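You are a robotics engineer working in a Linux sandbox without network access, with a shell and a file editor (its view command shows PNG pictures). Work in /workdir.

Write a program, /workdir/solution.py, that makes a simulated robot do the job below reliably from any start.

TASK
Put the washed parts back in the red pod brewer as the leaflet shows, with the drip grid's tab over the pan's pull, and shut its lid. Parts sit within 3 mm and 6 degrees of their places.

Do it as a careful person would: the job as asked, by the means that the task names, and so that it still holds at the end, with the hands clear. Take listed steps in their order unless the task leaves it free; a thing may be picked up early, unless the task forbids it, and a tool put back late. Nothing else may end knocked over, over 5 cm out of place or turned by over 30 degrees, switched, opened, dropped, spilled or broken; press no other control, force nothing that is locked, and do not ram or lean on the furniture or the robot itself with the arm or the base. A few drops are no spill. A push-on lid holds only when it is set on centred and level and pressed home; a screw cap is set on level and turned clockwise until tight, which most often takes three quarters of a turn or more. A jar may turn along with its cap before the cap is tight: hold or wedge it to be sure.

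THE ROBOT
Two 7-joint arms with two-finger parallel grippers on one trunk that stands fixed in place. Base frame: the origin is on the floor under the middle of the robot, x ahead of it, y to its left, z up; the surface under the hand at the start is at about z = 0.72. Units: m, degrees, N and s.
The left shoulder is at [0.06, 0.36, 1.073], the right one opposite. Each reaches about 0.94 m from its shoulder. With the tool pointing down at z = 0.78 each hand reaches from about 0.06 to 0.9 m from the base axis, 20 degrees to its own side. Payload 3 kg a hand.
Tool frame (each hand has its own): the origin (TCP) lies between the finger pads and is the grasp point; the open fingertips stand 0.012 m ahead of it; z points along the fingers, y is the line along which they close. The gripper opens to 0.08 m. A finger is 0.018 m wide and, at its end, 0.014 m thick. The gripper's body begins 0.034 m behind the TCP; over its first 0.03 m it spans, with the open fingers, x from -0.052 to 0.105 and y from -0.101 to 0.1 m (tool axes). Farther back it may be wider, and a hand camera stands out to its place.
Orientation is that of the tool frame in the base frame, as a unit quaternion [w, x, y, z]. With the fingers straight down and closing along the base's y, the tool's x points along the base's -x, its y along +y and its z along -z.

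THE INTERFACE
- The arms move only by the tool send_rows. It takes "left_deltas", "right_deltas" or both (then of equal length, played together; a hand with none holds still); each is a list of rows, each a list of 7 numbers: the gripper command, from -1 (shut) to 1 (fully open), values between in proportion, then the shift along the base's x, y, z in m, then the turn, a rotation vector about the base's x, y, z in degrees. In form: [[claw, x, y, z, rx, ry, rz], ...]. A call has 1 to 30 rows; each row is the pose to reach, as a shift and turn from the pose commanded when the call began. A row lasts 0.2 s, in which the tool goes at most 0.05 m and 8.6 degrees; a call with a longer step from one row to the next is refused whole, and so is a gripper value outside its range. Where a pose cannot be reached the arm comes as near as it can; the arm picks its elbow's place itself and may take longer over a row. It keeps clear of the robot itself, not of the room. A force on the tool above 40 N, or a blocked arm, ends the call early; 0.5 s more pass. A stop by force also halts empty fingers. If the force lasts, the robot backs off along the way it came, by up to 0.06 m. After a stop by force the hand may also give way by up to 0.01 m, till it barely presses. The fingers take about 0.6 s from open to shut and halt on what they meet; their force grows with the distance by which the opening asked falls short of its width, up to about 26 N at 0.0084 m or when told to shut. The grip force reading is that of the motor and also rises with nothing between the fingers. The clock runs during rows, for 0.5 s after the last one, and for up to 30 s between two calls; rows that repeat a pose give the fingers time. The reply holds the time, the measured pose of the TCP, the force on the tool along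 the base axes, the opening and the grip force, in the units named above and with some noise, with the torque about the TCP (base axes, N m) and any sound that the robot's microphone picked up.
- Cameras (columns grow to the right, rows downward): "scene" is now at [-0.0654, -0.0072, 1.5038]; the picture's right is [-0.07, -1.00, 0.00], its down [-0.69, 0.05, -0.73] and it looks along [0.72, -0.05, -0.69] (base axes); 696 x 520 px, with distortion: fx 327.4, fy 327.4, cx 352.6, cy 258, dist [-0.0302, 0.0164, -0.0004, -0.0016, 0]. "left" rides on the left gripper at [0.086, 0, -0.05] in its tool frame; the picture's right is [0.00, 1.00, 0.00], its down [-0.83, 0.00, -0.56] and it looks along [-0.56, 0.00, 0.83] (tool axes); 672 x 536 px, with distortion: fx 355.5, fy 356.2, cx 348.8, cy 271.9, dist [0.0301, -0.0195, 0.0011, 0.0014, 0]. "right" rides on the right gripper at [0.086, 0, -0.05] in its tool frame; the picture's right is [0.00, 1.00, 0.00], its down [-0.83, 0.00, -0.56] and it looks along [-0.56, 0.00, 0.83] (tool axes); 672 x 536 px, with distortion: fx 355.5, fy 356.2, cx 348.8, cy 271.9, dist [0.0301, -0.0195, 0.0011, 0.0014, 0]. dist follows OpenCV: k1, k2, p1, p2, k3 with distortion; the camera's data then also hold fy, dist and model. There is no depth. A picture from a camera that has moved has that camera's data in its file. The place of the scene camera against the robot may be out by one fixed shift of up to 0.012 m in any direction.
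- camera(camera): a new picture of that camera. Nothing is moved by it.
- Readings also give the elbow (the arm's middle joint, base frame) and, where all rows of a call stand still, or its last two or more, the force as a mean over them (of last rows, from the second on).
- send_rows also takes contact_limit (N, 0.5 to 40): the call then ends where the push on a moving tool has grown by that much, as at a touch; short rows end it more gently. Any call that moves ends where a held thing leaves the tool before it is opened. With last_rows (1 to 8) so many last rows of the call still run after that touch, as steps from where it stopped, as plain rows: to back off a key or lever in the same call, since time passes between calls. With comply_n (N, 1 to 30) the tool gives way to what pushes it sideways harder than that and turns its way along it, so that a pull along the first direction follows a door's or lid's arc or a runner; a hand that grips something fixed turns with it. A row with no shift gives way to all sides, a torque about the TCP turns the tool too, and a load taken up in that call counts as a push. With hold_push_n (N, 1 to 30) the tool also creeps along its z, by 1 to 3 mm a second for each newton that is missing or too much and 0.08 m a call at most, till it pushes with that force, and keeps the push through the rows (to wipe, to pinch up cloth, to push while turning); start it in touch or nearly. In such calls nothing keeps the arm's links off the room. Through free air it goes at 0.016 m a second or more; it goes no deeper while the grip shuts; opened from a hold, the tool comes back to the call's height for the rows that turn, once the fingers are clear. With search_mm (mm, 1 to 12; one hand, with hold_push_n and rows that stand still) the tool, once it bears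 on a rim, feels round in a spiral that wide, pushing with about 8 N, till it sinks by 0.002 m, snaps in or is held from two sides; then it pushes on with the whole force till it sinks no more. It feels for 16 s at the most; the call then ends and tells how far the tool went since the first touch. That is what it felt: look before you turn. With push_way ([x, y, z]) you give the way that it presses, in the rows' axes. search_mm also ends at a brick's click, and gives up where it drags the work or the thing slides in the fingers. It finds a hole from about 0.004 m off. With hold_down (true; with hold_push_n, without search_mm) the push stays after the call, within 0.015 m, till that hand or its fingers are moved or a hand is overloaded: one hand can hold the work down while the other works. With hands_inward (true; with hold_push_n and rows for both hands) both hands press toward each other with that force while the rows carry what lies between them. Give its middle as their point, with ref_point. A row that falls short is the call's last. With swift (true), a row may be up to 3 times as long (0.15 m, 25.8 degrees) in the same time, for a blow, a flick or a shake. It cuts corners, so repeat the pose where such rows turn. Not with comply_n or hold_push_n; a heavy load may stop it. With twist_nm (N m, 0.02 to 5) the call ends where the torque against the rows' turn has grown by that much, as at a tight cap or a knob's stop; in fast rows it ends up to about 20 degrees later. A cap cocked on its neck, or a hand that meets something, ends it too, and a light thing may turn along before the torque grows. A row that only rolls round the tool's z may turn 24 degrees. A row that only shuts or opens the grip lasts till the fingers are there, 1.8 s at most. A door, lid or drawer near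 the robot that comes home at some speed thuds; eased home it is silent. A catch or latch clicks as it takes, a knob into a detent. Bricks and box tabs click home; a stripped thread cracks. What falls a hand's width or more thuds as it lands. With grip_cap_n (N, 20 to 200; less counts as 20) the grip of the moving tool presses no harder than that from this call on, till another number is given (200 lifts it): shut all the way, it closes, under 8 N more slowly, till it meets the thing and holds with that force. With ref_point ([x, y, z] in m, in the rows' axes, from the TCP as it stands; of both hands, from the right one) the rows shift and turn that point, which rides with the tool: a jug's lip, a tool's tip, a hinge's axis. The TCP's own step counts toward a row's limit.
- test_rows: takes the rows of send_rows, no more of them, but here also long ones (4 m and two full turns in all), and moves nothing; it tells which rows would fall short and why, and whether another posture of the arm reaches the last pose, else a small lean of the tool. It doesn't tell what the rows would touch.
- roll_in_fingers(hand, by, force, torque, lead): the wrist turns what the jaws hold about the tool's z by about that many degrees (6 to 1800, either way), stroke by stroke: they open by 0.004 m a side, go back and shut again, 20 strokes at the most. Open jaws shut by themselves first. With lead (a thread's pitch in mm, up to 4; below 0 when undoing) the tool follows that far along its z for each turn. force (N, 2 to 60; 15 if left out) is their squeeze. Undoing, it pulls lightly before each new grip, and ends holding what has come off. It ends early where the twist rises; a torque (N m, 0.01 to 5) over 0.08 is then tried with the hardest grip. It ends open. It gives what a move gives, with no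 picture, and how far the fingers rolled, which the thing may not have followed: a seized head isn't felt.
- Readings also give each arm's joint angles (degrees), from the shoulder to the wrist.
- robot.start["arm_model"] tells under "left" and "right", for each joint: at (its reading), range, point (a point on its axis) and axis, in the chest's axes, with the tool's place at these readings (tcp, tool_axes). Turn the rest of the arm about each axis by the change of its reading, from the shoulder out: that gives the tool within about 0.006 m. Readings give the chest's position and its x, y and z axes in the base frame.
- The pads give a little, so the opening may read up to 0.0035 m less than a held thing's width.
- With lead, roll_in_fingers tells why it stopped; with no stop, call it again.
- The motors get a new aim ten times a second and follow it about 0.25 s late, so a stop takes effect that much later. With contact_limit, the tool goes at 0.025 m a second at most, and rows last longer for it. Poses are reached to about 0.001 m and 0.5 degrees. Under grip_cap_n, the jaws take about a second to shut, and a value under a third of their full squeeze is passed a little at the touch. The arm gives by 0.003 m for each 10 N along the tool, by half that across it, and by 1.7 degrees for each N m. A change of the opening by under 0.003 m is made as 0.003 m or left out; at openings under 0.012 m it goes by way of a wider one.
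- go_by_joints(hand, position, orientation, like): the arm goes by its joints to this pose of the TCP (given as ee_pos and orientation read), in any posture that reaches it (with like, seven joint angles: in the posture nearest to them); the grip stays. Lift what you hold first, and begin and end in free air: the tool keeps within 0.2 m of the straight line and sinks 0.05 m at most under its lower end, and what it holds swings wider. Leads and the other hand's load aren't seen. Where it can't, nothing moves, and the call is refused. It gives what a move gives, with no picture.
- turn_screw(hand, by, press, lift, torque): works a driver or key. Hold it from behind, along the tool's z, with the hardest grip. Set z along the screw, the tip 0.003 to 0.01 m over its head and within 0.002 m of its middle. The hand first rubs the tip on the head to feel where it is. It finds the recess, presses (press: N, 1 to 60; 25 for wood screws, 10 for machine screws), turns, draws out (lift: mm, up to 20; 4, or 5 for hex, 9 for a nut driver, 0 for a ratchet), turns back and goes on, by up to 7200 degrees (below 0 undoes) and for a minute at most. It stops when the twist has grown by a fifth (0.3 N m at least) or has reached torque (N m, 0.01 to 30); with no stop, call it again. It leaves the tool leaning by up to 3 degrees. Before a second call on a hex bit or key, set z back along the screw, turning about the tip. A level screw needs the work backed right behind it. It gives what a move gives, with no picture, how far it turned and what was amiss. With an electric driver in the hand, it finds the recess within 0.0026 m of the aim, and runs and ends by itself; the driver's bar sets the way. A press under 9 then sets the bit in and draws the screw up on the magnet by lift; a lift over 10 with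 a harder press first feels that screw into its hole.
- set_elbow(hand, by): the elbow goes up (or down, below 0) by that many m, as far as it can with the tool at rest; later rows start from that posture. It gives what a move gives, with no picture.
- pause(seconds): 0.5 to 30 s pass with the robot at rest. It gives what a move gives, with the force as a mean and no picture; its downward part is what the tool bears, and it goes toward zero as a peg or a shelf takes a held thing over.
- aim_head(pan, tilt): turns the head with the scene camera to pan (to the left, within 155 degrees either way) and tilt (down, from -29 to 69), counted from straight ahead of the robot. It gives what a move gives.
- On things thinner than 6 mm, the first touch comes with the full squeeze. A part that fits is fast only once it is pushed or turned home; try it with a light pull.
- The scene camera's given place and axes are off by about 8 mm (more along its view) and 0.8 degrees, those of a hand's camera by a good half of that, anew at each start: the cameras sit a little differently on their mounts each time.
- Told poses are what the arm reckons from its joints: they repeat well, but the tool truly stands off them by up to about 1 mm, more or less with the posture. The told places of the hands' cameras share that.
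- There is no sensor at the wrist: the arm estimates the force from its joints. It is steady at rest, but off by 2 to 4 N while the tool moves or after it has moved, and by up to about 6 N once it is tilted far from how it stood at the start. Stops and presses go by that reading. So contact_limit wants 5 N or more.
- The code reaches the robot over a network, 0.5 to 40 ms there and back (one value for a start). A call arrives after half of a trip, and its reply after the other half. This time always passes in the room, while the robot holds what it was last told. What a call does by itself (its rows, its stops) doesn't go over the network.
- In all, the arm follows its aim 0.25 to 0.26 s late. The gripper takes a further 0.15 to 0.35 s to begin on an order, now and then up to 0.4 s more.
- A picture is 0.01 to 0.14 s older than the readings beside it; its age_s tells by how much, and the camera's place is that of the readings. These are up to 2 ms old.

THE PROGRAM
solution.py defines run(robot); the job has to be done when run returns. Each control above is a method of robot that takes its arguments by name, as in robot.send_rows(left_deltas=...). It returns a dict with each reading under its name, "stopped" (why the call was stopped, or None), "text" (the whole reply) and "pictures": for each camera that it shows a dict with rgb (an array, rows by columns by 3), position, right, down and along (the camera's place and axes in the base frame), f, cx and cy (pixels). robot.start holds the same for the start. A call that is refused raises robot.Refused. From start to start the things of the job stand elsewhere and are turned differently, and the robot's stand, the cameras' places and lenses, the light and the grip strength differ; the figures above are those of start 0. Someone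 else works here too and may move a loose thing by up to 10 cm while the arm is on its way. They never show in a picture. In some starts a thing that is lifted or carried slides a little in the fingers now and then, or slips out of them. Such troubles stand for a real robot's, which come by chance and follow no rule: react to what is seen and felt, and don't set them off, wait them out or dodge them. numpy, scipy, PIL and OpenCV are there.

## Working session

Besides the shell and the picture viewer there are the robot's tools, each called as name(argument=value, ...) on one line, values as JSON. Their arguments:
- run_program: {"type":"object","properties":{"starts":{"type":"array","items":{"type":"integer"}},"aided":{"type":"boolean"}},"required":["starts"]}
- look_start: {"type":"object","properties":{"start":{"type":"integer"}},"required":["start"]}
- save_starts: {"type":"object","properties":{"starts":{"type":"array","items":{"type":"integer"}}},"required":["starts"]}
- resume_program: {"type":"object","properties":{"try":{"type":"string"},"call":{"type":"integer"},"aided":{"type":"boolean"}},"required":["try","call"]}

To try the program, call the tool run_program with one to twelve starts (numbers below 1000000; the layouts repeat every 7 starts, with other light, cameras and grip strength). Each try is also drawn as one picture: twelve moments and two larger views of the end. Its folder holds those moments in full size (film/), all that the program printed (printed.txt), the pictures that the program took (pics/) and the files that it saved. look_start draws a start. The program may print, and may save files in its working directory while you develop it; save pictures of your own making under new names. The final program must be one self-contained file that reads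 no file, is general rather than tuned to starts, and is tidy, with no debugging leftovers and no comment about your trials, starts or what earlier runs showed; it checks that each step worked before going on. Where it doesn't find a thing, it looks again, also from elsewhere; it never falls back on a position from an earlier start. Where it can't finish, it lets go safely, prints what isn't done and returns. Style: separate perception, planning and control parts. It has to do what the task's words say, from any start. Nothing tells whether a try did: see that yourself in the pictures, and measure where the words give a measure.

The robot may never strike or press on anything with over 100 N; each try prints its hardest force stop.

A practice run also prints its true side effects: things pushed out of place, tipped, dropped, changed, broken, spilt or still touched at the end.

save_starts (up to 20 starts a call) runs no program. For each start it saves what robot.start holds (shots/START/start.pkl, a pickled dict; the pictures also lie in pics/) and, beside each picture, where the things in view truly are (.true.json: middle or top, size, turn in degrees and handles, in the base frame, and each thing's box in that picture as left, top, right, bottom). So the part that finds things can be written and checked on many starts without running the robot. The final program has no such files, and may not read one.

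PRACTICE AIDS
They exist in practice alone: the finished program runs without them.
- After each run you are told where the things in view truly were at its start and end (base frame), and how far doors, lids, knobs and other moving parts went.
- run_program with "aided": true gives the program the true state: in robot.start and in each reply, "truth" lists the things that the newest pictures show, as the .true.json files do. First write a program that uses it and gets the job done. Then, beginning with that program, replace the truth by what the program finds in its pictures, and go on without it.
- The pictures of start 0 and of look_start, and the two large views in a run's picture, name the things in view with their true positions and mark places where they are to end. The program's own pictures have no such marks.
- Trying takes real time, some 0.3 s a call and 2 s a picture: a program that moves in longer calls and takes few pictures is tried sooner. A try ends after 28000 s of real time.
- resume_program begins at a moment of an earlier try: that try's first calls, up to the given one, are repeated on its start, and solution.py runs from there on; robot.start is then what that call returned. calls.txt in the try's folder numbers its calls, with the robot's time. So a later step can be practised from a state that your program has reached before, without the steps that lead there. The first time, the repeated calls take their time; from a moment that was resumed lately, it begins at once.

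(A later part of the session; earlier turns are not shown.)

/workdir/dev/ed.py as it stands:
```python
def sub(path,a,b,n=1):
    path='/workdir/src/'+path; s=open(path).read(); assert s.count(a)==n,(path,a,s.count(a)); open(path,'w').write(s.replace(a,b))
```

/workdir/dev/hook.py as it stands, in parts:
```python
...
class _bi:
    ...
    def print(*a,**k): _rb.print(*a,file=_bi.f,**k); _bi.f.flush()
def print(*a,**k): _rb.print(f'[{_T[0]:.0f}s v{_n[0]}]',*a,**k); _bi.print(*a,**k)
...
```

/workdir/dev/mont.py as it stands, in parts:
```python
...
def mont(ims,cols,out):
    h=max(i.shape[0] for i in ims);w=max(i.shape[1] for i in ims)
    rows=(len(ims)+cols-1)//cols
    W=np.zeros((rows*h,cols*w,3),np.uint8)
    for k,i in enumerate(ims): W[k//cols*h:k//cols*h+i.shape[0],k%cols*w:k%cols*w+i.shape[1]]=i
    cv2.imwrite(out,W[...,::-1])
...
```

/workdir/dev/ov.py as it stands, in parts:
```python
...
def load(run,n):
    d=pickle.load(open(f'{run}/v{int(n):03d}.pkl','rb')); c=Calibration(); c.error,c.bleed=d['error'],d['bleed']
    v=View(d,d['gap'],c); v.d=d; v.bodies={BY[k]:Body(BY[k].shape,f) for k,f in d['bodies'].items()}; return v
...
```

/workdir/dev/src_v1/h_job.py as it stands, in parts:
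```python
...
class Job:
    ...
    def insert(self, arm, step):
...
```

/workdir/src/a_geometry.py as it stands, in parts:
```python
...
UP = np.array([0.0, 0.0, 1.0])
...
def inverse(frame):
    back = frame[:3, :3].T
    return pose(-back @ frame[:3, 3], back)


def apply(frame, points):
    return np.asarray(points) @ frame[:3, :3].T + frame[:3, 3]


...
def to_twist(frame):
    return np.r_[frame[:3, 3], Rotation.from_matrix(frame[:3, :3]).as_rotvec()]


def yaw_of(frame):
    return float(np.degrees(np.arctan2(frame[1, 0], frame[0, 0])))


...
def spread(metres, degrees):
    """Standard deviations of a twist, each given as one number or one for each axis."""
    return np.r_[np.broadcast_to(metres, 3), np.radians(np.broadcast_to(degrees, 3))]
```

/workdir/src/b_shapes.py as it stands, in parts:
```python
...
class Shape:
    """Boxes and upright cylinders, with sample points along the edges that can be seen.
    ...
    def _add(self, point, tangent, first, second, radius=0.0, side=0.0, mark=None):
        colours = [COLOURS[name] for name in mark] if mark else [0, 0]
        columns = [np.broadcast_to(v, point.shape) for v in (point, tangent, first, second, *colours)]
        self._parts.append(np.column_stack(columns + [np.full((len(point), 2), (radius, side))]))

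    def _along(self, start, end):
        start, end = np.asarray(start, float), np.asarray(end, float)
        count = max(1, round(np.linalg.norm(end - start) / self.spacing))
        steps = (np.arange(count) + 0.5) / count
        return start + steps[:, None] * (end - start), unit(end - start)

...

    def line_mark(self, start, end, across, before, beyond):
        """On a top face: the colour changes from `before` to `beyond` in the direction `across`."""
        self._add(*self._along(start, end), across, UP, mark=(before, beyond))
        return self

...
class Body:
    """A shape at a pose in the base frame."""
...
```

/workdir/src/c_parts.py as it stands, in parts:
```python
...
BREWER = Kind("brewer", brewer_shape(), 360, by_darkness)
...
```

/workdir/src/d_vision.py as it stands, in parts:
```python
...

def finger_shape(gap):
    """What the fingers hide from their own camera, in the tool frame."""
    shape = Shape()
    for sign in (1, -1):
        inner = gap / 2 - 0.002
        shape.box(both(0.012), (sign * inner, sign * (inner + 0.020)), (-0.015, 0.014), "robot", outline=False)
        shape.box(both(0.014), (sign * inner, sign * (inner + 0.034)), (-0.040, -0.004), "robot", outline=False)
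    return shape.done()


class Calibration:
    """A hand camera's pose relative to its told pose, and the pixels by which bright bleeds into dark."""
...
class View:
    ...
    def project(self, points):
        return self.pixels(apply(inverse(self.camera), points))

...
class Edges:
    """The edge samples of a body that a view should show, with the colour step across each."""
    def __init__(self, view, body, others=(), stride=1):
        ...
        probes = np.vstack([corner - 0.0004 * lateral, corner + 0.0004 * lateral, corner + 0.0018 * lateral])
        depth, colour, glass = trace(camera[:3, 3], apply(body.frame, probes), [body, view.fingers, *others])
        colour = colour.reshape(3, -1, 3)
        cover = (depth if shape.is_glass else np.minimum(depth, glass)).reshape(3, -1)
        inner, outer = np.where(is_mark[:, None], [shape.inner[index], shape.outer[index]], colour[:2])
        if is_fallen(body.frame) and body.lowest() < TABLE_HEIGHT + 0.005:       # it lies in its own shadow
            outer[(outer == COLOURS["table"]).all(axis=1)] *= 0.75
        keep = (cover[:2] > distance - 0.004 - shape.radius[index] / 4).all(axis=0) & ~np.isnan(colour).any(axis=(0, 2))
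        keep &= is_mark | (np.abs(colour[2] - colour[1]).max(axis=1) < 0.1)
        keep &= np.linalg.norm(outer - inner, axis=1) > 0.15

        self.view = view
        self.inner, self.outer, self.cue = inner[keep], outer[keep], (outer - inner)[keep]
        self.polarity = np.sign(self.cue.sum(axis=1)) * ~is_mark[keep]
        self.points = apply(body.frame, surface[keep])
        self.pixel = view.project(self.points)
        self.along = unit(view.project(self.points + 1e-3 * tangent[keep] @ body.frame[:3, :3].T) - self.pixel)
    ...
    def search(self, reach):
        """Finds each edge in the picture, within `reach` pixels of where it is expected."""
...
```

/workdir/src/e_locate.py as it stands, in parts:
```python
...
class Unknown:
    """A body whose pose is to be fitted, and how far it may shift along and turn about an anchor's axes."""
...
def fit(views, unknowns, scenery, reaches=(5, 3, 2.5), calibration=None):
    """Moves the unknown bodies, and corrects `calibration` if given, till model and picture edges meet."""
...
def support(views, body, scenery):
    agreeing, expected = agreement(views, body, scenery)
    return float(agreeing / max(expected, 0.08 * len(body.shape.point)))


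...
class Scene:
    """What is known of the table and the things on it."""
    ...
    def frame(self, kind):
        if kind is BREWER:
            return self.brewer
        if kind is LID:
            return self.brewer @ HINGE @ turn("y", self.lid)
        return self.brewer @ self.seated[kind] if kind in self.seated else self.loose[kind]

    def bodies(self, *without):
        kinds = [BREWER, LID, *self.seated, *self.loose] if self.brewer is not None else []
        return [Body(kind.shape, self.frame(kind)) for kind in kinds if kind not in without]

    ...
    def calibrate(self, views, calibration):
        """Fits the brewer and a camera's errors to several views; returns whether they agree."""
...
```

```bash
cd /workdir && grep -h calib runs/022_*/log.txt runs/018_*/printed.txt | sed 's/.*calib//' | cut -c1-100; python3 - <<'E'
import sys; sys.path.insert(0,'dev')
from ov import *
for n in range(1,12):
    v=load('runs/022_start8',n); print(n,v.d['side'],[(t['centre'],t['yaw']) for k,t in v.d['truth'].items() if k=='red pod brewer'], v.d['bodies'].get('brewer',np.eye(4))[:3,3]*1e3)
E
```

```text
 True [0.83, 0.87, 0.86, 0.95, 0.98] [ 1.18  3.61 -2.79  0.07 -0.14  0.26] 0.17
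 True [0.91, 0.95, 0.88, 0.91, 0.99] [-2.94  3.29 -5.98 -0.17  0.11 -0.29] 0.3
 True [0.87, 0.9, 0.84, 0.94, 0.96] [-2.07  2.84 -5.11 -0.18 -0.42 -0.24] 0.25
 True [0.95, 0.97, 0.9, 0.95, 0.99] [-0.44  1.13  0.21  0.14  0.31  0.4 ] 0.18
 True [0.85, 0.91, 0.84, 0.95, 0.96] [  4.29  -0.67 -14.13  -0.15   0.07  -0.1 ] 0.21
 True [0.9, 0.95, 0.93, 0.95, 0.9] [ 2.76  3.15 13.38 -0.24 -0.31  0.27] 0.27
 True [0.86, 0.87, 0.87, 0.94, 0.98] [-2.66 -2.22 -3.31  0.19 -0.12  0.07] 0.16
 True [0.92, 0.96, 0.86, 0.94, 0.97] [ 5.82 -0.25  2.43 -0.23 -0.67 -0.23] 0.22
 False [0.43, 0.43, 0.02, 0.01, 0.0] [ 2.46 -3.01 -7.94  0.03 -0.77  1.07] 0.23
 True [0.87, 0.9, 0.87, 0.96, 0.97] [ 1.61 -0.23 -5.28  0.05  0.   -0.01] 0.24
 True [0.82, 0.93, 0.92, 0.96, 0.91] [ 0.7  -0.53  5.52 -0.25 -0.06 -0.23] 0.26
 True [0.82, 0.86, 0.8, 0.95, 0.91] [-5.19  2.77  8.23  0.34  0.06  0.14] 0.26
 True [0.85, 0.96, 0.91, 0.93, 0.99] [ 0.07  3.92 -4.57 -0.2   0.5  -0.1 ] 0.26
 True [0.85, 0.91, 0.78, 0.94, 0.95] [-0.6  -1.68 -3.21 -0.42 -0.03  0.12] 0.28
 True [0.92, 0.94, 0.91, 0.95, 0.99] [ 0.06  0.05  1.12 -0.14 -0.16 -0.16] 0.14
 True [0.86, 0.91, 0.84, 0.96, 0.96] [ 0.62 -0.3   4.91 -0.21 -0.03 -0.24] 0.19
 True [0.93, 0.97, 0.92, 0.96, 0.94] [-0.51 -2.98  1.59  0.36  0.13  0.13] 0.19
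 True [0.88, 0.92, 0.86, 0.96, 0.96] [-1.35  0.4  -0.93 -0.21  0.59 -0.34] 0.21
 True [0.95, 0.97, 0.94, 0.97, 1.0] [-3.99  1.16 -4.7   0.26 -0.12 -0.52] 0.16
 True [0.82, 0.91, 0.84, 0.92, 0.93] [-1.63 -4.29 -5.46 -0.24  0.55 -0.07] 0.26
 True [0.89, 0.96, 0.94, 0.94, 0.99] [ 4.88 -0.47 -3.23  0.13 -0.06 -0.26] 0.23
 True [0.86, 0.88, 0.88, 0.95, 0.99] [ 1.08 -2.22 -1.28  0.19 -0.04  0.3 ] 0.2
 True [0.93, 0.96, 0.89, 0.95, 0.97] [  0.67   2.21 -15.1    0.2    0.74   0.04] 0.23
 True [0.83, 0.85, 0.87, 0.95, 0.98] [ 0.18 -1.58 -0.71 -0.38 -0.01 -0.01] 0.21
 True [0.93, 0.81, 0.52, 0.62, 0.94] [-8.57  1.8  -0.5  -0.12  0.94  0.45] 0.4
 True [0.89, 0.9, 0.83, 0.96, 0.92] [ 2.07  5.77 -3.54  0.09 -0.38  0.2 ] 0.33
 True [0.86, 0.97, 0.92, 0.96, 0.99] [ 0.43  3.63 -4.47  0.52  0.23 -0.17] 0.13
 True [0.86, 0.91, 0.83, 0.95, 0.96] [ 1.32 -0.99 -5.26  0.06  0.38  0.2 ] 0.16
 True [0.88, 0.95, 0.92, 0.94, 0.98] [  0.82   4.45 -11.03   0.08   0.1    0.04] 0.19
 True [0.85, 0.86, 0.84, 0.94, 0.96] [-2.65 -0.54  2.63 -0.   -0.52  0.64] 0.31
 True [0.9, 0.97, 0.94, 0.94, 0.98] [-1.07  0.96 -1.49  0.34 -0.03  0.09] 0.18
 True [0.88, 0.92, 0.86, 0.95, 0.98] [ 3.79 -2.5   5.07  0.18 -0.37 -0.32] 0.17
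 True [0.95, 0.98, 0.93, 0.96, 0.98] [ 0.79 -3.33 -3.32 -0.09 -0.24 -0.11] 0.1
 True [0.85, 0.91, 0.85, 0.95, 0.95] [ 4.01 -3.44 -2.72  0.27  0.01 -0.23] 0.23
 True [0.88, 0.94, 0.93, 0.96, 0.99] [  1.49  -1.46 -12.17  -0.53  -0.17  -0.08] 0.21
 False [0.23, 0.21, 0.01, 0.0, 0.03] [ 4.3   0.39 -7.03  0.12 -1.16  1.38] 0.36
 True [0.75, 0.91, 0.88, 0.97, 0.98] [ 0.85  3.26 -2.73  0.04 -0.15  0.29] 0.18
 True [0.95, 0.95, 0.91, 0.94, 0.99] [-2.99  3.28 -5.81 -0.19  0.07 -0.24] 0.25
 False [0.13, 0.01, 0.04, 0.07, 0.04] [ 0.3   3.75  1.93 -0.2  -0.04  0.42] 0.23
 True [0.98, 0.88, 0.86, 0.96, 0.99] [ 0.82  0.56  6.63 -0.13 -0.08  0.62] 0.25
 True [0.83, 0.92, 0.93, 0.92, 0.99] [-1.04 -0.15  7.27  0.02  0.28 -0.43] 0.42
 True [0.87, 0.91, 0.83, 0.94, 0.96] [-0.87  4.58 -3.71 -0.33  0.03 -0.  ] 0.23
 True [0.88, 0.93, 0.91, 0.94, 0.98] [-0.6   5.74  6.3   0.23  0.16 -0.18] 0.2
 True [0.88, 0.93, 0.85, 0.96, 0.97] [ 2.98 -0.78  3.55 -0.07  0.11  0.52] 0.14
 True [0.94, 0.96, 0.94, 0.95, 0.97] [ 4.66 -0.44  0.4  -0.04 -0.13 -0.29] 0.3
 True [0.84, 0.89, 0.86, 0.94, 0.95] [-1.04 -3.92 -3.14 -0.15  0.07  0.05] 0.24
 True [0.86, 0.97, 0.9, 0.96, 0.97] [ 5.03  1.38 11.27  0.06  0.6  -0.11] 0.1
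 True [0.84, 0.86, 0.88, 0.94, 0.98] [ 0.29 -0.81 -0.8  -0.28  0.03 -0.05] 0.25
 True [0.94, 0.95, 0.9, 0.62, 0.93] [-6.84  7.73 -3.28  0.28  0.65  0.52] 0.3
 True [0.82, 0.89, 0.83, 0.94, 0.94] [-3.8  -4.06 -5.3  -0.47  0.21  0.29] 0.33
 True [0.82, 0.93, 0.89, 0.94, 0.99] [-0.25 -1.49 -3.7   0.19  0.43 -0.24] 0.26
1 right [([0.728, -0.026, 0.833], -96.0)] [0. 0. 0.]
2 right [([0.728, -0.026, 0.833], -96.0)] [732.1    7.94 719.76]
3 right [([0.728, -0.026, 0.833], -96.0)] [732.1    7.94 719.76]
4 right [([0.728, -0.026, 0.833], -96.0)] [732.1    7.94 719.76]
5 right [([0.728, -0.026, 0.833], -96.0)] [732.1    7.94 719.76]
6 left [([0.728, -0.026, 0.833], -96.0)] [733.5   8.6 720. ]
7 left [([0.728, -0.026, 0.833], -96.0)] [733.5   8.6 720. ]
8 left [([0.728, -0.026, 0.833], -96.0)] [733.5   8.6 720. ]
9 left [([0.728, -0.026, 0.833], -96.0)] [733.5   8.6 720. ]
10 left [([0.728, -0.026, 0.833], -96.0)] [733.5   8.6 720. ]
11 left [([0.728, -0.026, 0.833], -96.0)] [730.45   9.   720.01]
```

```bash
cd /workdir && cat > dev/t8.py <<'E'
import sys; sys.path.insert(0,'dev')
from t1 import *
import time
def trial(run,first,sched,tight=False):
    vs=[load(run,n) for n in range(first,first+5)]; c=Calibration()
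    for v in vs: v.calibration=c
    S=Scene(); S.brewer=vs[1].bodies[BREWER].frame
    b=Body(BREWER.shape,S.brewer); t=time.time()
    u=Unknown(b,spread((0.02,0.02,0.003),(.1,.1,5)) if not tight else spread((.001,.001,.0001),(.05,.05,.3)))
    for r in sched:
        fit(vs,[u],S.bodies(BREWER),[r],c)
        print(r,[round(support([v],b,S.bodies(BREWER)),2) for v in vs],to_twist(c.error)*F,round(c.bleed,2),b.frame[:3,3]*1e3,round(yaw_of(b.frame),2))
    print(time.time()-t)
trial('runs/022_start8',6,(18,12,8,5,3,2.5,8,5,3,2.5,8,5,3))
trial('runs/022_start8',6,(18,12,8,5,3,2.5),True)
trial('runs/022_start8',6,(18,18,12,12,8,8,5,5,3,2.5))
E
python3 dev/t8.py
```

```text
18 [0.83, 0.95, 0.89, 0.75, 0.91] [-7.83  8.08 -4.15  0.35  0.81  0.54] 0.36 [730.14   9.57 725.01] -5.98
12 [0.91, 0.94, 0.89, 0.73, 0.93] [-7.65  8.18 -3.96  0.37  0.79  0.59] 0.36 [730.18   9.56 725.08] -6.05
8 [0.91, 0.94, 0.89, 0.69, 0.93] [-7.51  8.13 -3.93  0.35  0.77  0.58] 0.34 [730.26   9.43 725.14] -6.07
5 [0.93, 0.94, 0.89, 0.59, 0.91] [-7.3   7.93 -3.86  0.31  0.74  0.59] 0.31 [730.43   9.21 725.15] -6.09
3 [0.93, 0.94, 0.89, 0.52, 0.91] [-7.08  7.67 -3.77  0.26  0.72  0.59] 0.3 [730.61   8.98 725.11] -6.09
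2.5 [0.93, 0.94, 0.89, 0.52, 0.91] [-7.05  7.64 -3.75  0.25  0.72  0.6 ] 0.3 [730.63   8.96 725.09] -6.09
8 [0.91, 0.94, 0.89, 0.69, 0.93] [-7.52  8.12 -3.92  0.35  0.77  0.58] 0.34 [730.27   9.43 725.13] -6.07
5 [0.94, 0.94, 0.89, 0.59, 0.91] [-7.3   7.93 -3.86  0.31  0.74  0.59] 0.31 [730.42   9.21 725.15] -6.09
3 [0.93, 0.94, 0.89, 0.52, 0.91] [-7.08  7.67 -3.77  0.26  0.72  0.59] 0.3 [730.61   8.98 725.11] -6.09
2.5 [0.93, 0.94, 0.89, 0.52, 0.91] [-7.05  7.63 -3.75  0.25  0.72  0.6 ] 0.3 [730.63   8.96 725.09] -6.09
8 [0.91, 0.94, 0.89, 0.69, 0.93] [-7.52  8.12 -3.92  0.35  0.77  0.58] 0.34 [730.27   9.43 725.13] -6.07
5 [0.94, 0.94, 0.89, 0.59, 0.91] [-7.3   7.93 -3.86  0.31  0.74  0.59] 0.31 [730.42   9.21 725.15] -6.09
3 [0.93, 0.94, 0.89, 0.52, 0.91] [-7.08  7.68 -3.77  0.26  0.72  0.59] 0.3 [730.61   8.98 725.11] -6.09
1.2637746334075928
18 [0.85, 0.79, 0.59, 0.65, 0.83] [-8.87  2.54 -1.42 -0.02  0.98  0.37] 0.35 [730.31   9.14 720.4 ] -5.74
12 [0.89, 0.8, 0.55, 0.63, 0.88] [-8.6   2.5  -1.06 -0.03  0.94  0.4 ] 0.36 [730.37   9.08 720.36] -5.83
8 [0.9, 0.81, 0.53, 0.62, 0.89] [-8.48  2.31 -0.84 -0.05  0.92  0.4 ] 0.37 [730.42   9.03 720.27] -5.87
5 [0.91, 0.84, 0.52, 0.6, 0.87] [-8.26  2.15 -0.59 -0.08  0.9   0.41] 0.39 [730.46   8.97 720.16] -5.93
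3 [0.91, 0.89, 0.51, 0.56, 0.84] [-8.    2.15 -0.36 -0.08  0.87  0.41] 0.42 [730.51   8.94 720.08] -5.98
2.5 [0.91, 0.89, 0.51, 0.56, 0.84] [-7.95  2.19 -0.32 -0.08  0.87  0.42] 0.42 [730.53   8.94 720.08] -5.99
0.5678746700286865
18 [0.83, 0.95, 0.89, 0.75, 0.91] [-7.83  8.08 -4.15  0.35  0.81  0.54] 0.36 [730.14   9.57 725.01] -5.98
18 [0.91, 0.95, 0.89, 0.76, 0.95] [-7.79  8.13 -3.98  0.37  0.8   0.59] 0.37 [730.12   9.62 724.98] -6.02
12 [0.91, 0.94, 0.89, 0.73, 0.93] [-7.65  8.19 -3.96  0.37  0.79  0.58] 0.36 [730.17   9.56 725.09] -6.05
12 [0.91, 0.94, 0.89, 0.73, 0.93] [-7.66  8.19 -3.98  0.37  0.79  0.59] 0.35 [730.17   9.56 725.1 ] -6.04
8 [0.91, 0.94, 0.89, 0.69, 0.93] [-7.51  8.13 -3.93  0.35  0.77  0.58] 0.34 [730.27   9.43 725.14] -6.07
8 [0.91, 0.94, 0.89, 0.69, 0.93] [-7.52  8.14 -3.95  0.35  0.77  0.59] 0.33 [730.27   9.43 725.15] -6.07
5 [0.93, 0.94, 0.89, 0.59, 0.91] [-7.3   7.93 -3.86  0.31  0.74  0.59] 0.31 [730.43   9.21 725.15] -6.09
5 [0.93, 0.94, 0.89, 0.6, 0.91] [-7.3   7.94 -3.87  0.31  0.74  0.59] 0.31 [730.43   9.21 725.15] -6.09
3 [0.93, 0.94, 0.89, 0.52, 0.91] [-7.08  7.67 -3.77  0.26  0.72  0.59] 0.3 [730.61   8.98 725.11] -6.09
2.5 [0.93, 0.94, 0.89, 0.52, 0.91] [-7.05  7.64 -3.75  0.25  0.72  0.6 ] 0.3 [730.63   8.96 725.09] -6.09
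0.9768052101135254
```

```bash
cd /workdir && cat > dev/t9.py <<'E'
import sys; sys.path.insert(0,'dev')
from t1 import *
from scipy.optimize import least_squares
def study(run,first):
    vs=[load(run,n) for n in range(first,first+5)]; c=Calibration(); print(run,vs[0].focal,vs[0].centre,vs[0].lens)
    for v in vs: v.calibration=c
    S=Scene(); S.brewer=vs[1].bodies[BREWER].frame; B=S.brewer.copy()
    b=Body(BREWER.shape,S.brewer)
    fit(vs,[Unknown(b,spread((0.02,0.02,0.003),(.1,.1,5)))],S.bodies(BREWER),(18,12,8,5,3,2.5),c)
    # per view camera pose against the right hand's brewer
    for v in vs:
        k=Calibration(); k.error=c.error.copy(); v.calibration=k
        bb=Body(BREWER.shape,b.frame.copy())
        fit([v],[Unknown(bb,spread(1e-5,1e-3))],S.bodies(BREWER),(8,5,3,2.5,2.5),k)
        q=support([v],bb,S.bodies(BREWER))
        err=inverse(v.told)@B@inverse(b.frame)@v.camera
        print(round(q,2),to_twist(err)*F,round(k.bleed,2))
study('runs/022_start8',6); study('runs/022_start15',6); study('runs/022_start22',6)
E
python3 dev/t9.py; grep -E "v([5-9]|10) left" runs/022_start8/joints.txt | cut -c1-150;  grep -E "v([5-9]|10) left" runs/022_start15/joints.txt | cut -c1-150
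```

```text
runs/022_start8 [355.5 356.2] [348.8 271.9] [ 0.03 -0.02  0.    0.    0.  ]
0.94 [-4.45  3.83  0.91 -0.16  0.52  0.34] 0.35
0.96 [-3.7   5.47  0.45  0.39  0.63  0.54] 0.26
0.89 [-4.38  4.02  0.1   0.24  0.6   0.62] 0.29
0.94 [-5.37  4.53  0.38 -0.13  0.27  0.38] 0.33
0.97 [-4.72  5.46  1.03 -0.07  0.65  0.41] 0.25
runs/022_start15 [355.5 356.2] [348.8 271.9] [ 0.03 -0.02  0.    0.    0.  ]
0.89 [-2.66  2.75 -5.95 -0.26  0.1  -0.33] 0.36
0.95 [-3.72  2.56 -5.9  -0.28  0.27 -0.25] 0.31
0.86 [-3.33  2.75 -5.99 -0.27  0.22 -0.32] 0.3
0.91 [-2.86  3.34 -5.61 -0.16  0.12 -0.39] 0.34
0.99 [-3.16  3.07 -5.73 -0.2   0.14 -0.27] 0.24
runs/022_start22 [355.5 356.2] [348.8 271.9] [ 0.03 -0.02  0.    0.    0.  ]
0.91 [ 2.78  0.93  2.31 -0.04 -0.46 -0.28] 0.33
0.96 [ 4.47  1.04  3.44 -0.17 -0.47 -0.34] 0.3
0.89 [ 4.46  0.36  3.41 -0.08 -0.48 -0.36] 0.3
0.96 [ 3.82  1.11  2.93  0.01 -0.47 -0.31] 0.28
0.96 [ 3.17  1.31  2.99 -0.03 -0.39 -0.34] 0.31
34 v5 left [0.67 0.44 1.03] h -20 lean 0 [-3.8, 13.7, -3.9, 106.8, 1.2, 59.6, -28.5] [0.2139, 0.3759, 1.361] [ 1.6  0.6 -0.6]
37 v5 left [0.58 0.26 1.09] h -0 lean 8 [7.4, 0.7, 3.2, 113.2, 1.1, 74.0, 10.2] [0.145, 0.3438, 1.388] [ 0.9  1.2 -1.6]
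42 v6 left [0.72 0.14 1.04] h -86 lean 8 [5.3, 28.0, 14.1, 86.3, 1.1, 63.9, -68.7] [0.276, 0.3201, 1.3151] [0.7 1.5 0.6]
46 v7 left [0.63 0.14 0.97] h -51 lean 28 [1.5, 12.0, 20.4, 128.4, 31.9, 18.5, -58.8] [0.2, 0.328, 1.3661] [2.1 0.6 0.5]
49 v8 left [0.59 0.02 1.03] h -6 lean 12 [28.3, 11.1, 5.3, 114.1, -9.3, 44.4, 33.4] [0.1809, 0.2862, 1.367] [1.1 1.  0.8]
52 v9 left [0.65 0.06 1.13] h -31 lean 8 [22.1, 25.6, 6.9, 73.5, -3.5, 89.2, -2.3] [0.251, 0.272, 1.323] [ 0.1 -0.4 -2.5]
68 v10 left [0.6  0.13 0.91] h 0 lean 0 [21.1, 18.9, 2.2, 118.8, -1.1, 42.2, 24.0] [0.2271, 0.2921, 1.3448] [ 1.1 -0.7  1.5]
70 v10 left [0.6  0.13 0.91] h 0 lean 0 [21.1, 18.9, 2.2, 118.8, -1.0, 42.2, 24.1] [0.2271, 0.2921, 1.3448] [ 1.3 -0.8  1.8]
34 v5 left [0.67 0.44 1.03] h -20 lean 0 [0.8, 13.7, -8.8, 106.9, 2.3, 59.6, -28.8] [0.214, 0.3709, 1.361] [-0.5  0.6  1.2]
36 v5 left [0.58 0.26 1.09] h -0 lean 8 [11.9, 0.6, -1.5, 113.6, 1.5, 73.6, 9.7] [0.144, 0.3441, 1.3882] [-0.6 -1.1  1.5]
42 v6 left [0.72 0.14 1.04] h -86 lean 8 [8.6, 27.3, 9.8, 86.7, 3.6, 63.8, -70.3] [0.2729, 0.3128, 1.3171] [-0.8  1.6  0.9]
45 v7 left [0.63 0.14 0.97] h -51 lean 28 [6.2, 11.5, 15.8, 128.6, 34.0, 18.7, -60.5] [0.1971, 0.323, 1.367] [-1.5 -1.   2. ]
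49 v8 left [0.59 0.03 1.03] h -6 lean 12 [31.8, 10.6, 1.6, 114.8, -8.5, 43.9, 32.9] [0.1767, 0.2852, 1.3689] [-0.4 -0.1  0.7]
52 v9 left [0.65 0.06 1.13] h -31 lean 8 [24.6, 25.1, 3.3, 74.1, -1.7, 88.9, -3.2] [0.2482, 0.269, 1.3238] [1.5 0.4 0.7]
68 v10 left [0.6  0.13 0.91] h 0 lean 0 [26.7, 18.6, -3.9, 119.4, 1.5, 41.7, 22.0] [0.222, 0.285, 1.3461] [-0.8 -0.8 -0.3]
70 v10 left [0.6  0.13 0.91] h 0 lean 0 [26.7, 18.6, -3.9, 119.3, 1.5, 41.7, 22.0] [0.222, 0.285, 1.3461] [-0.8 -0.8 -0.2]
```

```bash
cd /workdir && python3 - <<'E'
import sys; sys.path.insert(0,'dev')
from ov import *
ims=[]
for run,n in (('022_start15',6),('022_start22',3),('022_start24',9)):
    v=load('runs/'+run,n); v.calibration=load('runs/'+run,12 if n>5 else 5).calibration if n>5 else v.calibration
    if n<=5:
        for m in range(11,60):
            w=load('runs/'+run,m)
            if w.d['side']=='right': v.calibration=w.calibration; break
    im=cv2.resize((v.rgb*255).astype(np.uint8),None,fx=4,fy=4,interpolation=cv2.INTER_CUBIC); g=v.d['gap']/2
    for s in (1,-1):
        for x in (0.009,-0.009):
            for y in (g,g+0.014):
                for z in (0.012,0,-0.012):
                    p=(v.project(apply(v.tool,(x,s*y,z)))+.5)*4; cv2.circle(im,tuple(p.astype(int)),3,(255,0,0) if x>0 else (0,0,255),-1)
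    im=im[::-1,::-1]; ims.append(np.hstack([im[0:520,350:950],im[0:520,1650:2250]]))
    print(g)
mont(ims,1,'dev/m.png')
E
```

```text
0.04
0.04
0.04005
```

View /workdir/dev/m.png

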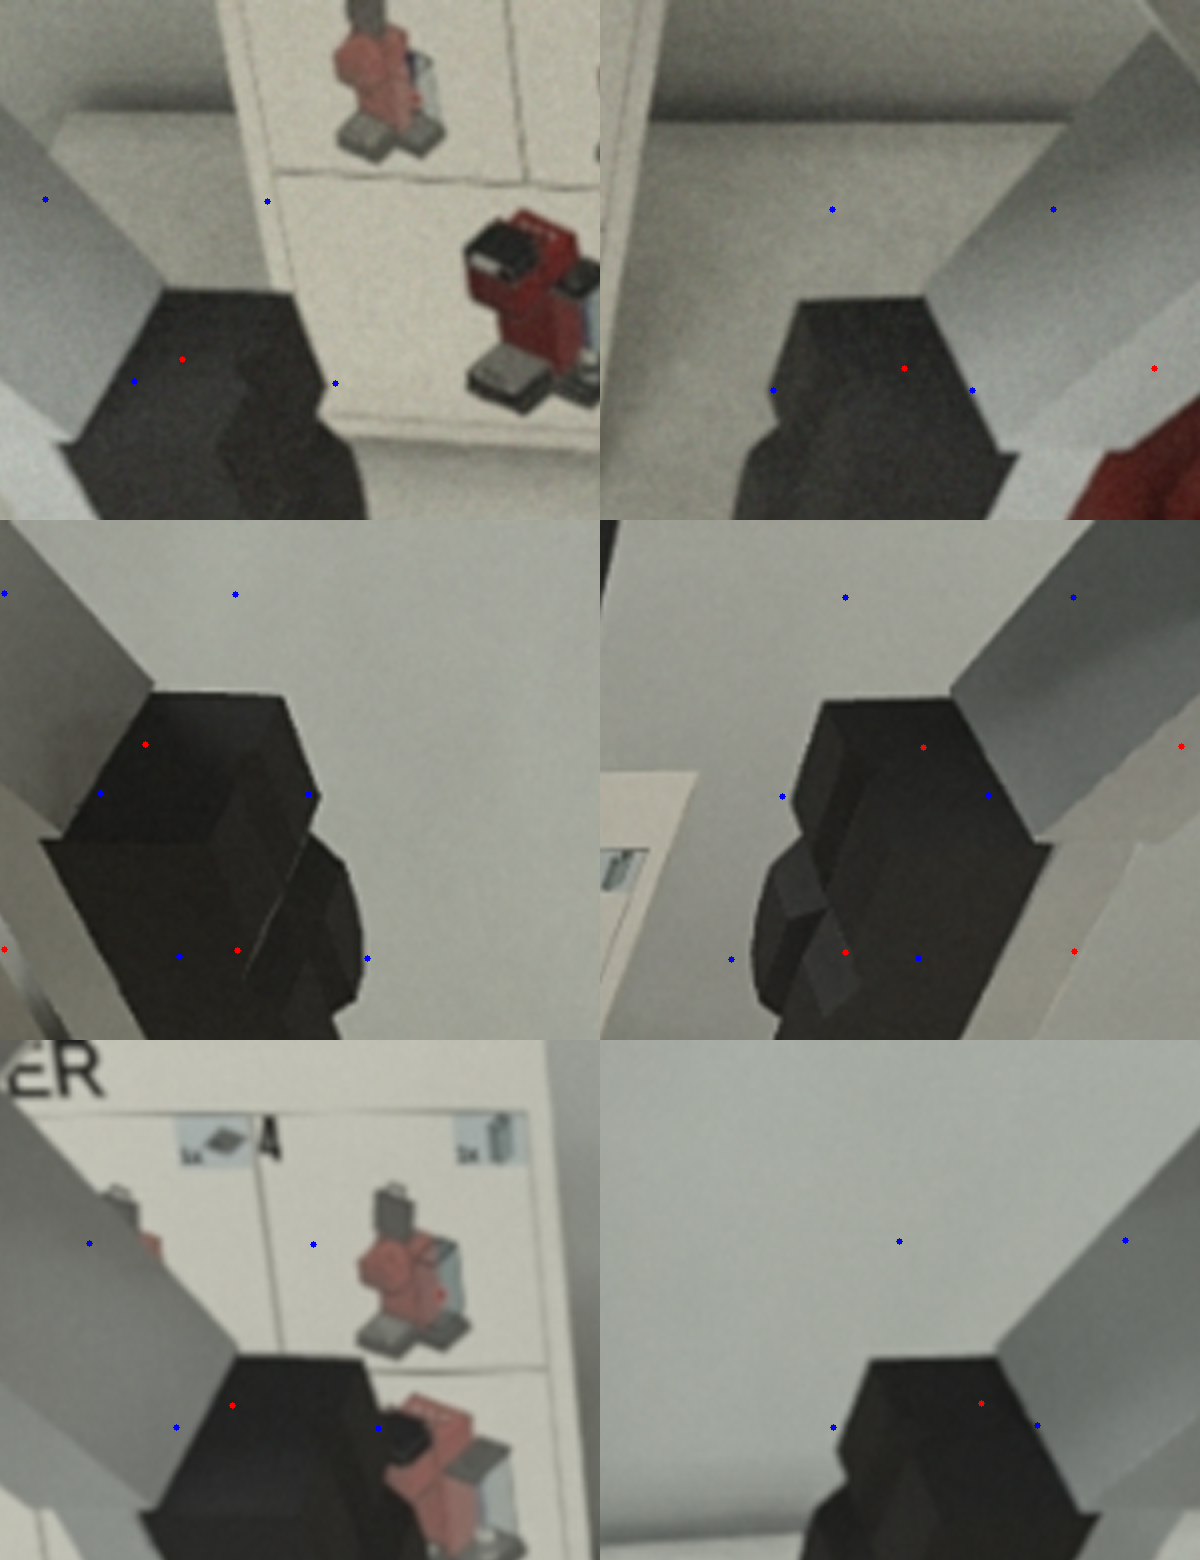

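```bash
cd /workdir && cat dev/t1.py | head -20; python3 - <<'E'
import sys; sys.path.insert(0,'dev')
from ed import sub
sub('b_shapes.py','''    def line_mark(self, start, end, across, before, beyond):
        """On a top face: the colour changes from `before` to `beyond` in the direction `across`."""
        self._add(*self._along(start, end), across, UP, mark=(before, beyond))''','''    def line_mark(self, start, end, across, before, beyond, facing=UP):
        """On a face, the colour changes from `before` to `beyond` in the direction `across`."""
        self._add(*self._along(start, end), across, facing, mark=(before, beyond))''')
sub('d_vision.py','''    """What the fingers hide from their own camera, in the tool frame."""
    shape = Shape()
''','''    """What the fingers hide from their own camera, and the top and inner edges of their pads."""
    shape = Shape(0.001)
''')
sub('d_vision.py','''(-0.040, -0.004), "robot", outline=False)
''','''(-0.040, -0.004), "robot", outline=False)
        for start, end, across in PAD_EDGES:
            ends = [(-0.009, sign * (gap / 2 + y), z) for y, z in (start, end)]
            shape.line_mark(*ends, np.multiply(across, (1, sign, 1)), "black", "table", (1, 0, 0))
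''')
sub('d_vision.py','''

def finger_shape''','''PAD_EDGES = (((0.0015, -0.006), (0.0085, -0.006), (0, 0, -1)), ((0.0005, -0.005), (0.0001, -0.001), (0, -1, 0)))


def finger_shape''')
sub('d_vision.py','''        keep &= is_mark | (np.abs''','''        keep |= body is view.fingers
        keep &= is_mark | (np.abs''')
E
bash dev/build.sh; cat > dev/t10.py <<'E'
import sys; sys.path.insert(0,'dev')
from t1 import *
import re
def surveys():
    for run in sorted(glob.glob('runs/022_*')+glob.glob('runs/018_*')+glob.glob('runs/023_*')):
        f=run+'/log.txt' if os.path.exists(run+'/log.txt') else run+'/printed.txt'
        for m in re.finditer(r'\[v(\d+) t=\d+\] calib True',open(f).read()):
            n=int(m.group(1)); yield run,n-4
import os
if __name__=='__main__':
  R=[]
  for run,first in surveys():
    vs=[load(run,n) for n in range(first,first+5)]; c=Calibration()
    for v in vs: v.calibration=c
    S=Scene(); S.brewer=vs[1].bodies[BREWER].frame
    S.calibrate(vs,c)
    es=[Edges(v,v.fingers).search(14) for v in vs]
    o=np.array([np.where(e.found,e.offset,np.nan) for e in es if len(e)==22])
    if not len(o): print(run,[len(e) for e in es]); continue
    o=np.nanmedian(o,axis=0); R.append(o); print(run[5:],first,o[[1,5,7,10,12,16,18,21]].round(1))
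  R=np.array(R); print(np.nanmedian(R,0).round(1)); print(np.nanstd(R,0).round(1))
E
python3 dev/t10.py 2>&1 | tail -52
```

```text
import sys; sys.path.insert(0,'/workdir/dev')
from ov import *
def scene_of(v):
    S=Scene(); S.table=v.d['table']; S.brewer=v.bodies[BREWER].frame
    for k,b in v.bodies.items():
        if k in (BREWER,LID): continue
        if k.name in v.d['seated']: S.seated[k]=inverse(S.brewer)@b.frame
        else: S.loose[k]=b.frame
    return S
if __name__=='__main__':
    print(forearm_of('right',tool_pose((.887,-.227,.795),-2,30))[0],forearm_of('left',tool_pose((.887,.227,.795),-2,30))[0])
    S=scene_of(load('/workdir/runs/017_start4',46))
    sp=Space('right',.06,S.bodies(COVER),S.table)
    for lean in (18,21,24,27,30):
        t=tool_pose((.9131,-.2287,.748),-2,lean); print(lean,[round(sp.clearance(backed(t,d)),4) for d in (0,.03,.055,.08)])
    r=plan_transfer(STEP_OF[COVER],S); print(r and (r.kind.name,r.side,r.grip.width,heading_of(r.side,r.tool),180-tilt_of(r.tool),r.stop))
    for run,n in (('017_start3',54),('017_start5',61),('014_start0',6)):
        S=scene_of(load('/workdir/runs/'+run,n))
        for st in STEPS:
            later=[x.kind for x in STEPS[STEPS.index(st):]]
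Traceback (most recent call last):
  File "/workdir/dev/t10.py", line 17, in <module>
    es=[Edges(v,v.fingers).search(14) for v in vs]
        ~~~~~^^^^^^^^^^^^^
  File "/workdir/src/d_vision.py", line 120, in __init__
    if is_fallen(body.frame) and body.lowest() < TABLE_HEIGHT + 0.005:       # it lies in its own shadow
                                 ~~~~~~~~~~~^^
  File "/workdir/src/b_shapes.py", line 139, in lowest
    return float(np.min(apply(self.frame, points)[:, 2] - radius))
                 ~~~~~~^^^^^^^^^^^^^^^^^^^^^^^^^^^^^^^^^^^^^^^^^^
ValueError: zero-size array to reduction operation minimum which has no identity
```

```bash
cd /workdir && python3 - <<'E'
import sys; sys.path.insert(0,'dev')
from ed import sub
sub('b_shapes.py','''return float(np.min(apply(self.frame, points)[:, 2] - radius))''','''return float(np.min(apply(self.frame, points)[:, 2] - radius, initial=np.inf))''')
E
python3 dev/t10.py 2>&1 | tail -52
```

```text
/workdir/dev/t10.py:20: RuntimeWarning: All-NaN slice encountered
  o=np.nanmedian(o,axis=0); R.append(o); print(run[5:],first,o[[1,5,7,10,12,16,18,21]].round(1))
018_start10 1 [-3.4 -3.3  1.1  0.3 -4.7 -4.2 -1.  -1.7]
018_start10 6 [-1.2 -0.8  1.6  0.5 -1.8 -1.3  0.6 -0.2]
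018_start11 1 [-1.8 -1.3  3.7  2.8 -2.7 -2.4 -1.7 -2.6]
018_start11 6 [-3.4 -2.9  1.4  0.8 -3.4 -3.1 -0.6 -1.3]
018_start12 1 [-0.8 -0.6  4.2  3.2 -1.  -0.5  0.2 -0.8]
018_start12 6 [ 1.1  1.5  4.8  3.7  0.1  0.5 -0.3 -1.2]
018_start13 1 [-3.1 -2.6  2.2  1.2 -3.5 -3.   2.3  1.2]
018_start13 6 [-0.7 -0.2 -1.2 -2.  -1.2 -0.8  3.7  2.7]
018_start14 1 [-2.4 -1.8 -1.8 -2.6 -1.7 -1.3  2.4  1.3]
018_start14 6 [ 2.7  3.1 -3.5 -4.1  3.8  4.1  5.9  4.9]
018_start15 6 [-0.9 -0.3  1.1  0.2 -0.8 -0.5  3.   1.9]
018_start15 11 [ 2.   2.2  0.4 -0.6  2.   2.3  2.4  1.5]
018_start2 6 [-1.9 -1.6  2.4  1.3 -2.6 -2.1  0.7 -0.4]
018_start2 11 [-2.8 -2.3  0.5 -0.6 -2.8 -2.3  1.7  0.7]
018_start4 1 [-2.1 -1.5  0.  -0.9 -1.9 -1.5  0.9 -0. ]
018_start4 6 [-0.6 -0.3  3.4  2.3 -0.9 -0.5 -0.3 -1.2]
018_start6 1 [-2.4 -2.  -0.4 -1.3 -2.  -1.6  3.5  2.3]
018_start6 6 [ 0.9  1.4  0.1 -0.8  1.2  1.7  3.6  2.7]
018_start7 1 [-0.1  0.2  3.7  2.7 -1.2 -0.7 -0.2 -1.1]
018_start7 6 [-4.5 -4.   2.5  1.4 -5.2 -4.7  0.3 -0.7]
018_start8 1 [-2.9 -2.7  1.8  0.7 -3.4 -3.   1.7  0.7]
018_start8 6 [ -6.4   3.3  -0.6   7.7 -10.7 -10.2 -12.9 -12.9]
018_start9 1 [ 0.9  1.2  0.9 -0.   0.8  1.3  1.7  0.6]
018_start9 6 [-2.5 -1.9  3.4  2.4 -3.5 -3.  -1.5 -2.4]
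022_start15 1 [-0.8 -0.2 -0.5 -1.2 -0.5 -0.3  4.8  3.6]
022_start15 6 [ 1.4  1.7 -0.6 -1.6  1.7  1.9  2.6  1.7]
022_start20 1 [-2.7 -2.3  1.1  0.1 -3.2 -3.   0.5 -0.5]
022_start20 6 [-6.  -5.8  1.2  2.4 -7.5 -7.1 -3.8 -4.2]
022_start21 1 [ 2.5  3.1 -0.3 -1.2  2.5  2.8 -1.5 -2.3]
022_start21 6 [-3.5 -2.8 -0.6 -1.7 -3.4 -2.6  1.6  0.5]
022_start22 1 [ 1.6  1.8  4.2  3.1  0.7  1.  -0.7 -1.6]
022_start22 6 [-3.8 -3.3 -2.6 -3.5 -3.4 -3.1  3.4  2.6]
022_start23 6 [1.4 2.  1.3 0.4 1.4 1.7 3.  2. ]
022_start23 11 [-0.8 -0.3  3.6  2.4 -1.8 -1.4 -1.  -1.8]
022_start24 1 [-2.5 -1.8  3.5  2.4 -3.2 -2.9  0.8 -0.4]
022_start24 6 [-3.6 -3.3  3.2  2.6 -4.6 -4.4 -1.4 -2.1]
022_start25 1 [-2.1 -1.9  2.8  1.8 -2.8 -2.2  0.  -0.8]
022_start25 6 [-1.7 -1.3 -2.  -2.9 -1.1 -0.7  4.7  3.7]
022_start26 1 [-3.4 -2.9 -1.  -1.9 -3.  -2.4  3.   1.9]
022_start26 6 [-4.4 -3.9  1.   0.  -4.6 -4.1  0.8  0. ]
022_start27 1 [0.2 0.6 1.2 0.4 0.5 0.9 3.6 2.6]
022_start27 6 [1.3 1.6 1.1 0.2 1.1 1.6 3.2 2.2]
022_start28 1 [-1.3 -1.   2.5  1.4 -1.8 -1.5 -1.8 -2.7]
022_start28 6 [-2.4 -1.9 -2.1 -3.1 -1.6 -1.1  4.9  3.9]
022_start29 1 [-3.  -2.5  2.4  1.6 -3.9 -3.5 -0.1 -1. ]
022_start29 6 [ 4.9  5.4 -0.9 -1.9  4.2  4.8 -1.9 -2.8]
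022_start8 1 [-3.3 -3.1  2.5  1.5 -4.  -3.7  0.1 -0.9]
022_start8 6 [ -7.    4.7  -2.9   8.  -12.5 -11.8   nan   nan]
[-2.1 -2.  -1.8 -1.8 -1.6 -1.3 -0.8  1.1  1.   0.7  0.4 -1.9 -1.8 -1.8 -1.7 -1.6 -1.5 -1.7  0.8  0.4  0.  -0.2]
[2.4 2.4 2.4 2.4 2.6 2.4 2.7 2.  2.2 2.5 2.4 2.4 3.1 3.1 3.1 3.1 3.1 3.2 2.9 3.5 2.8 2.8]
```

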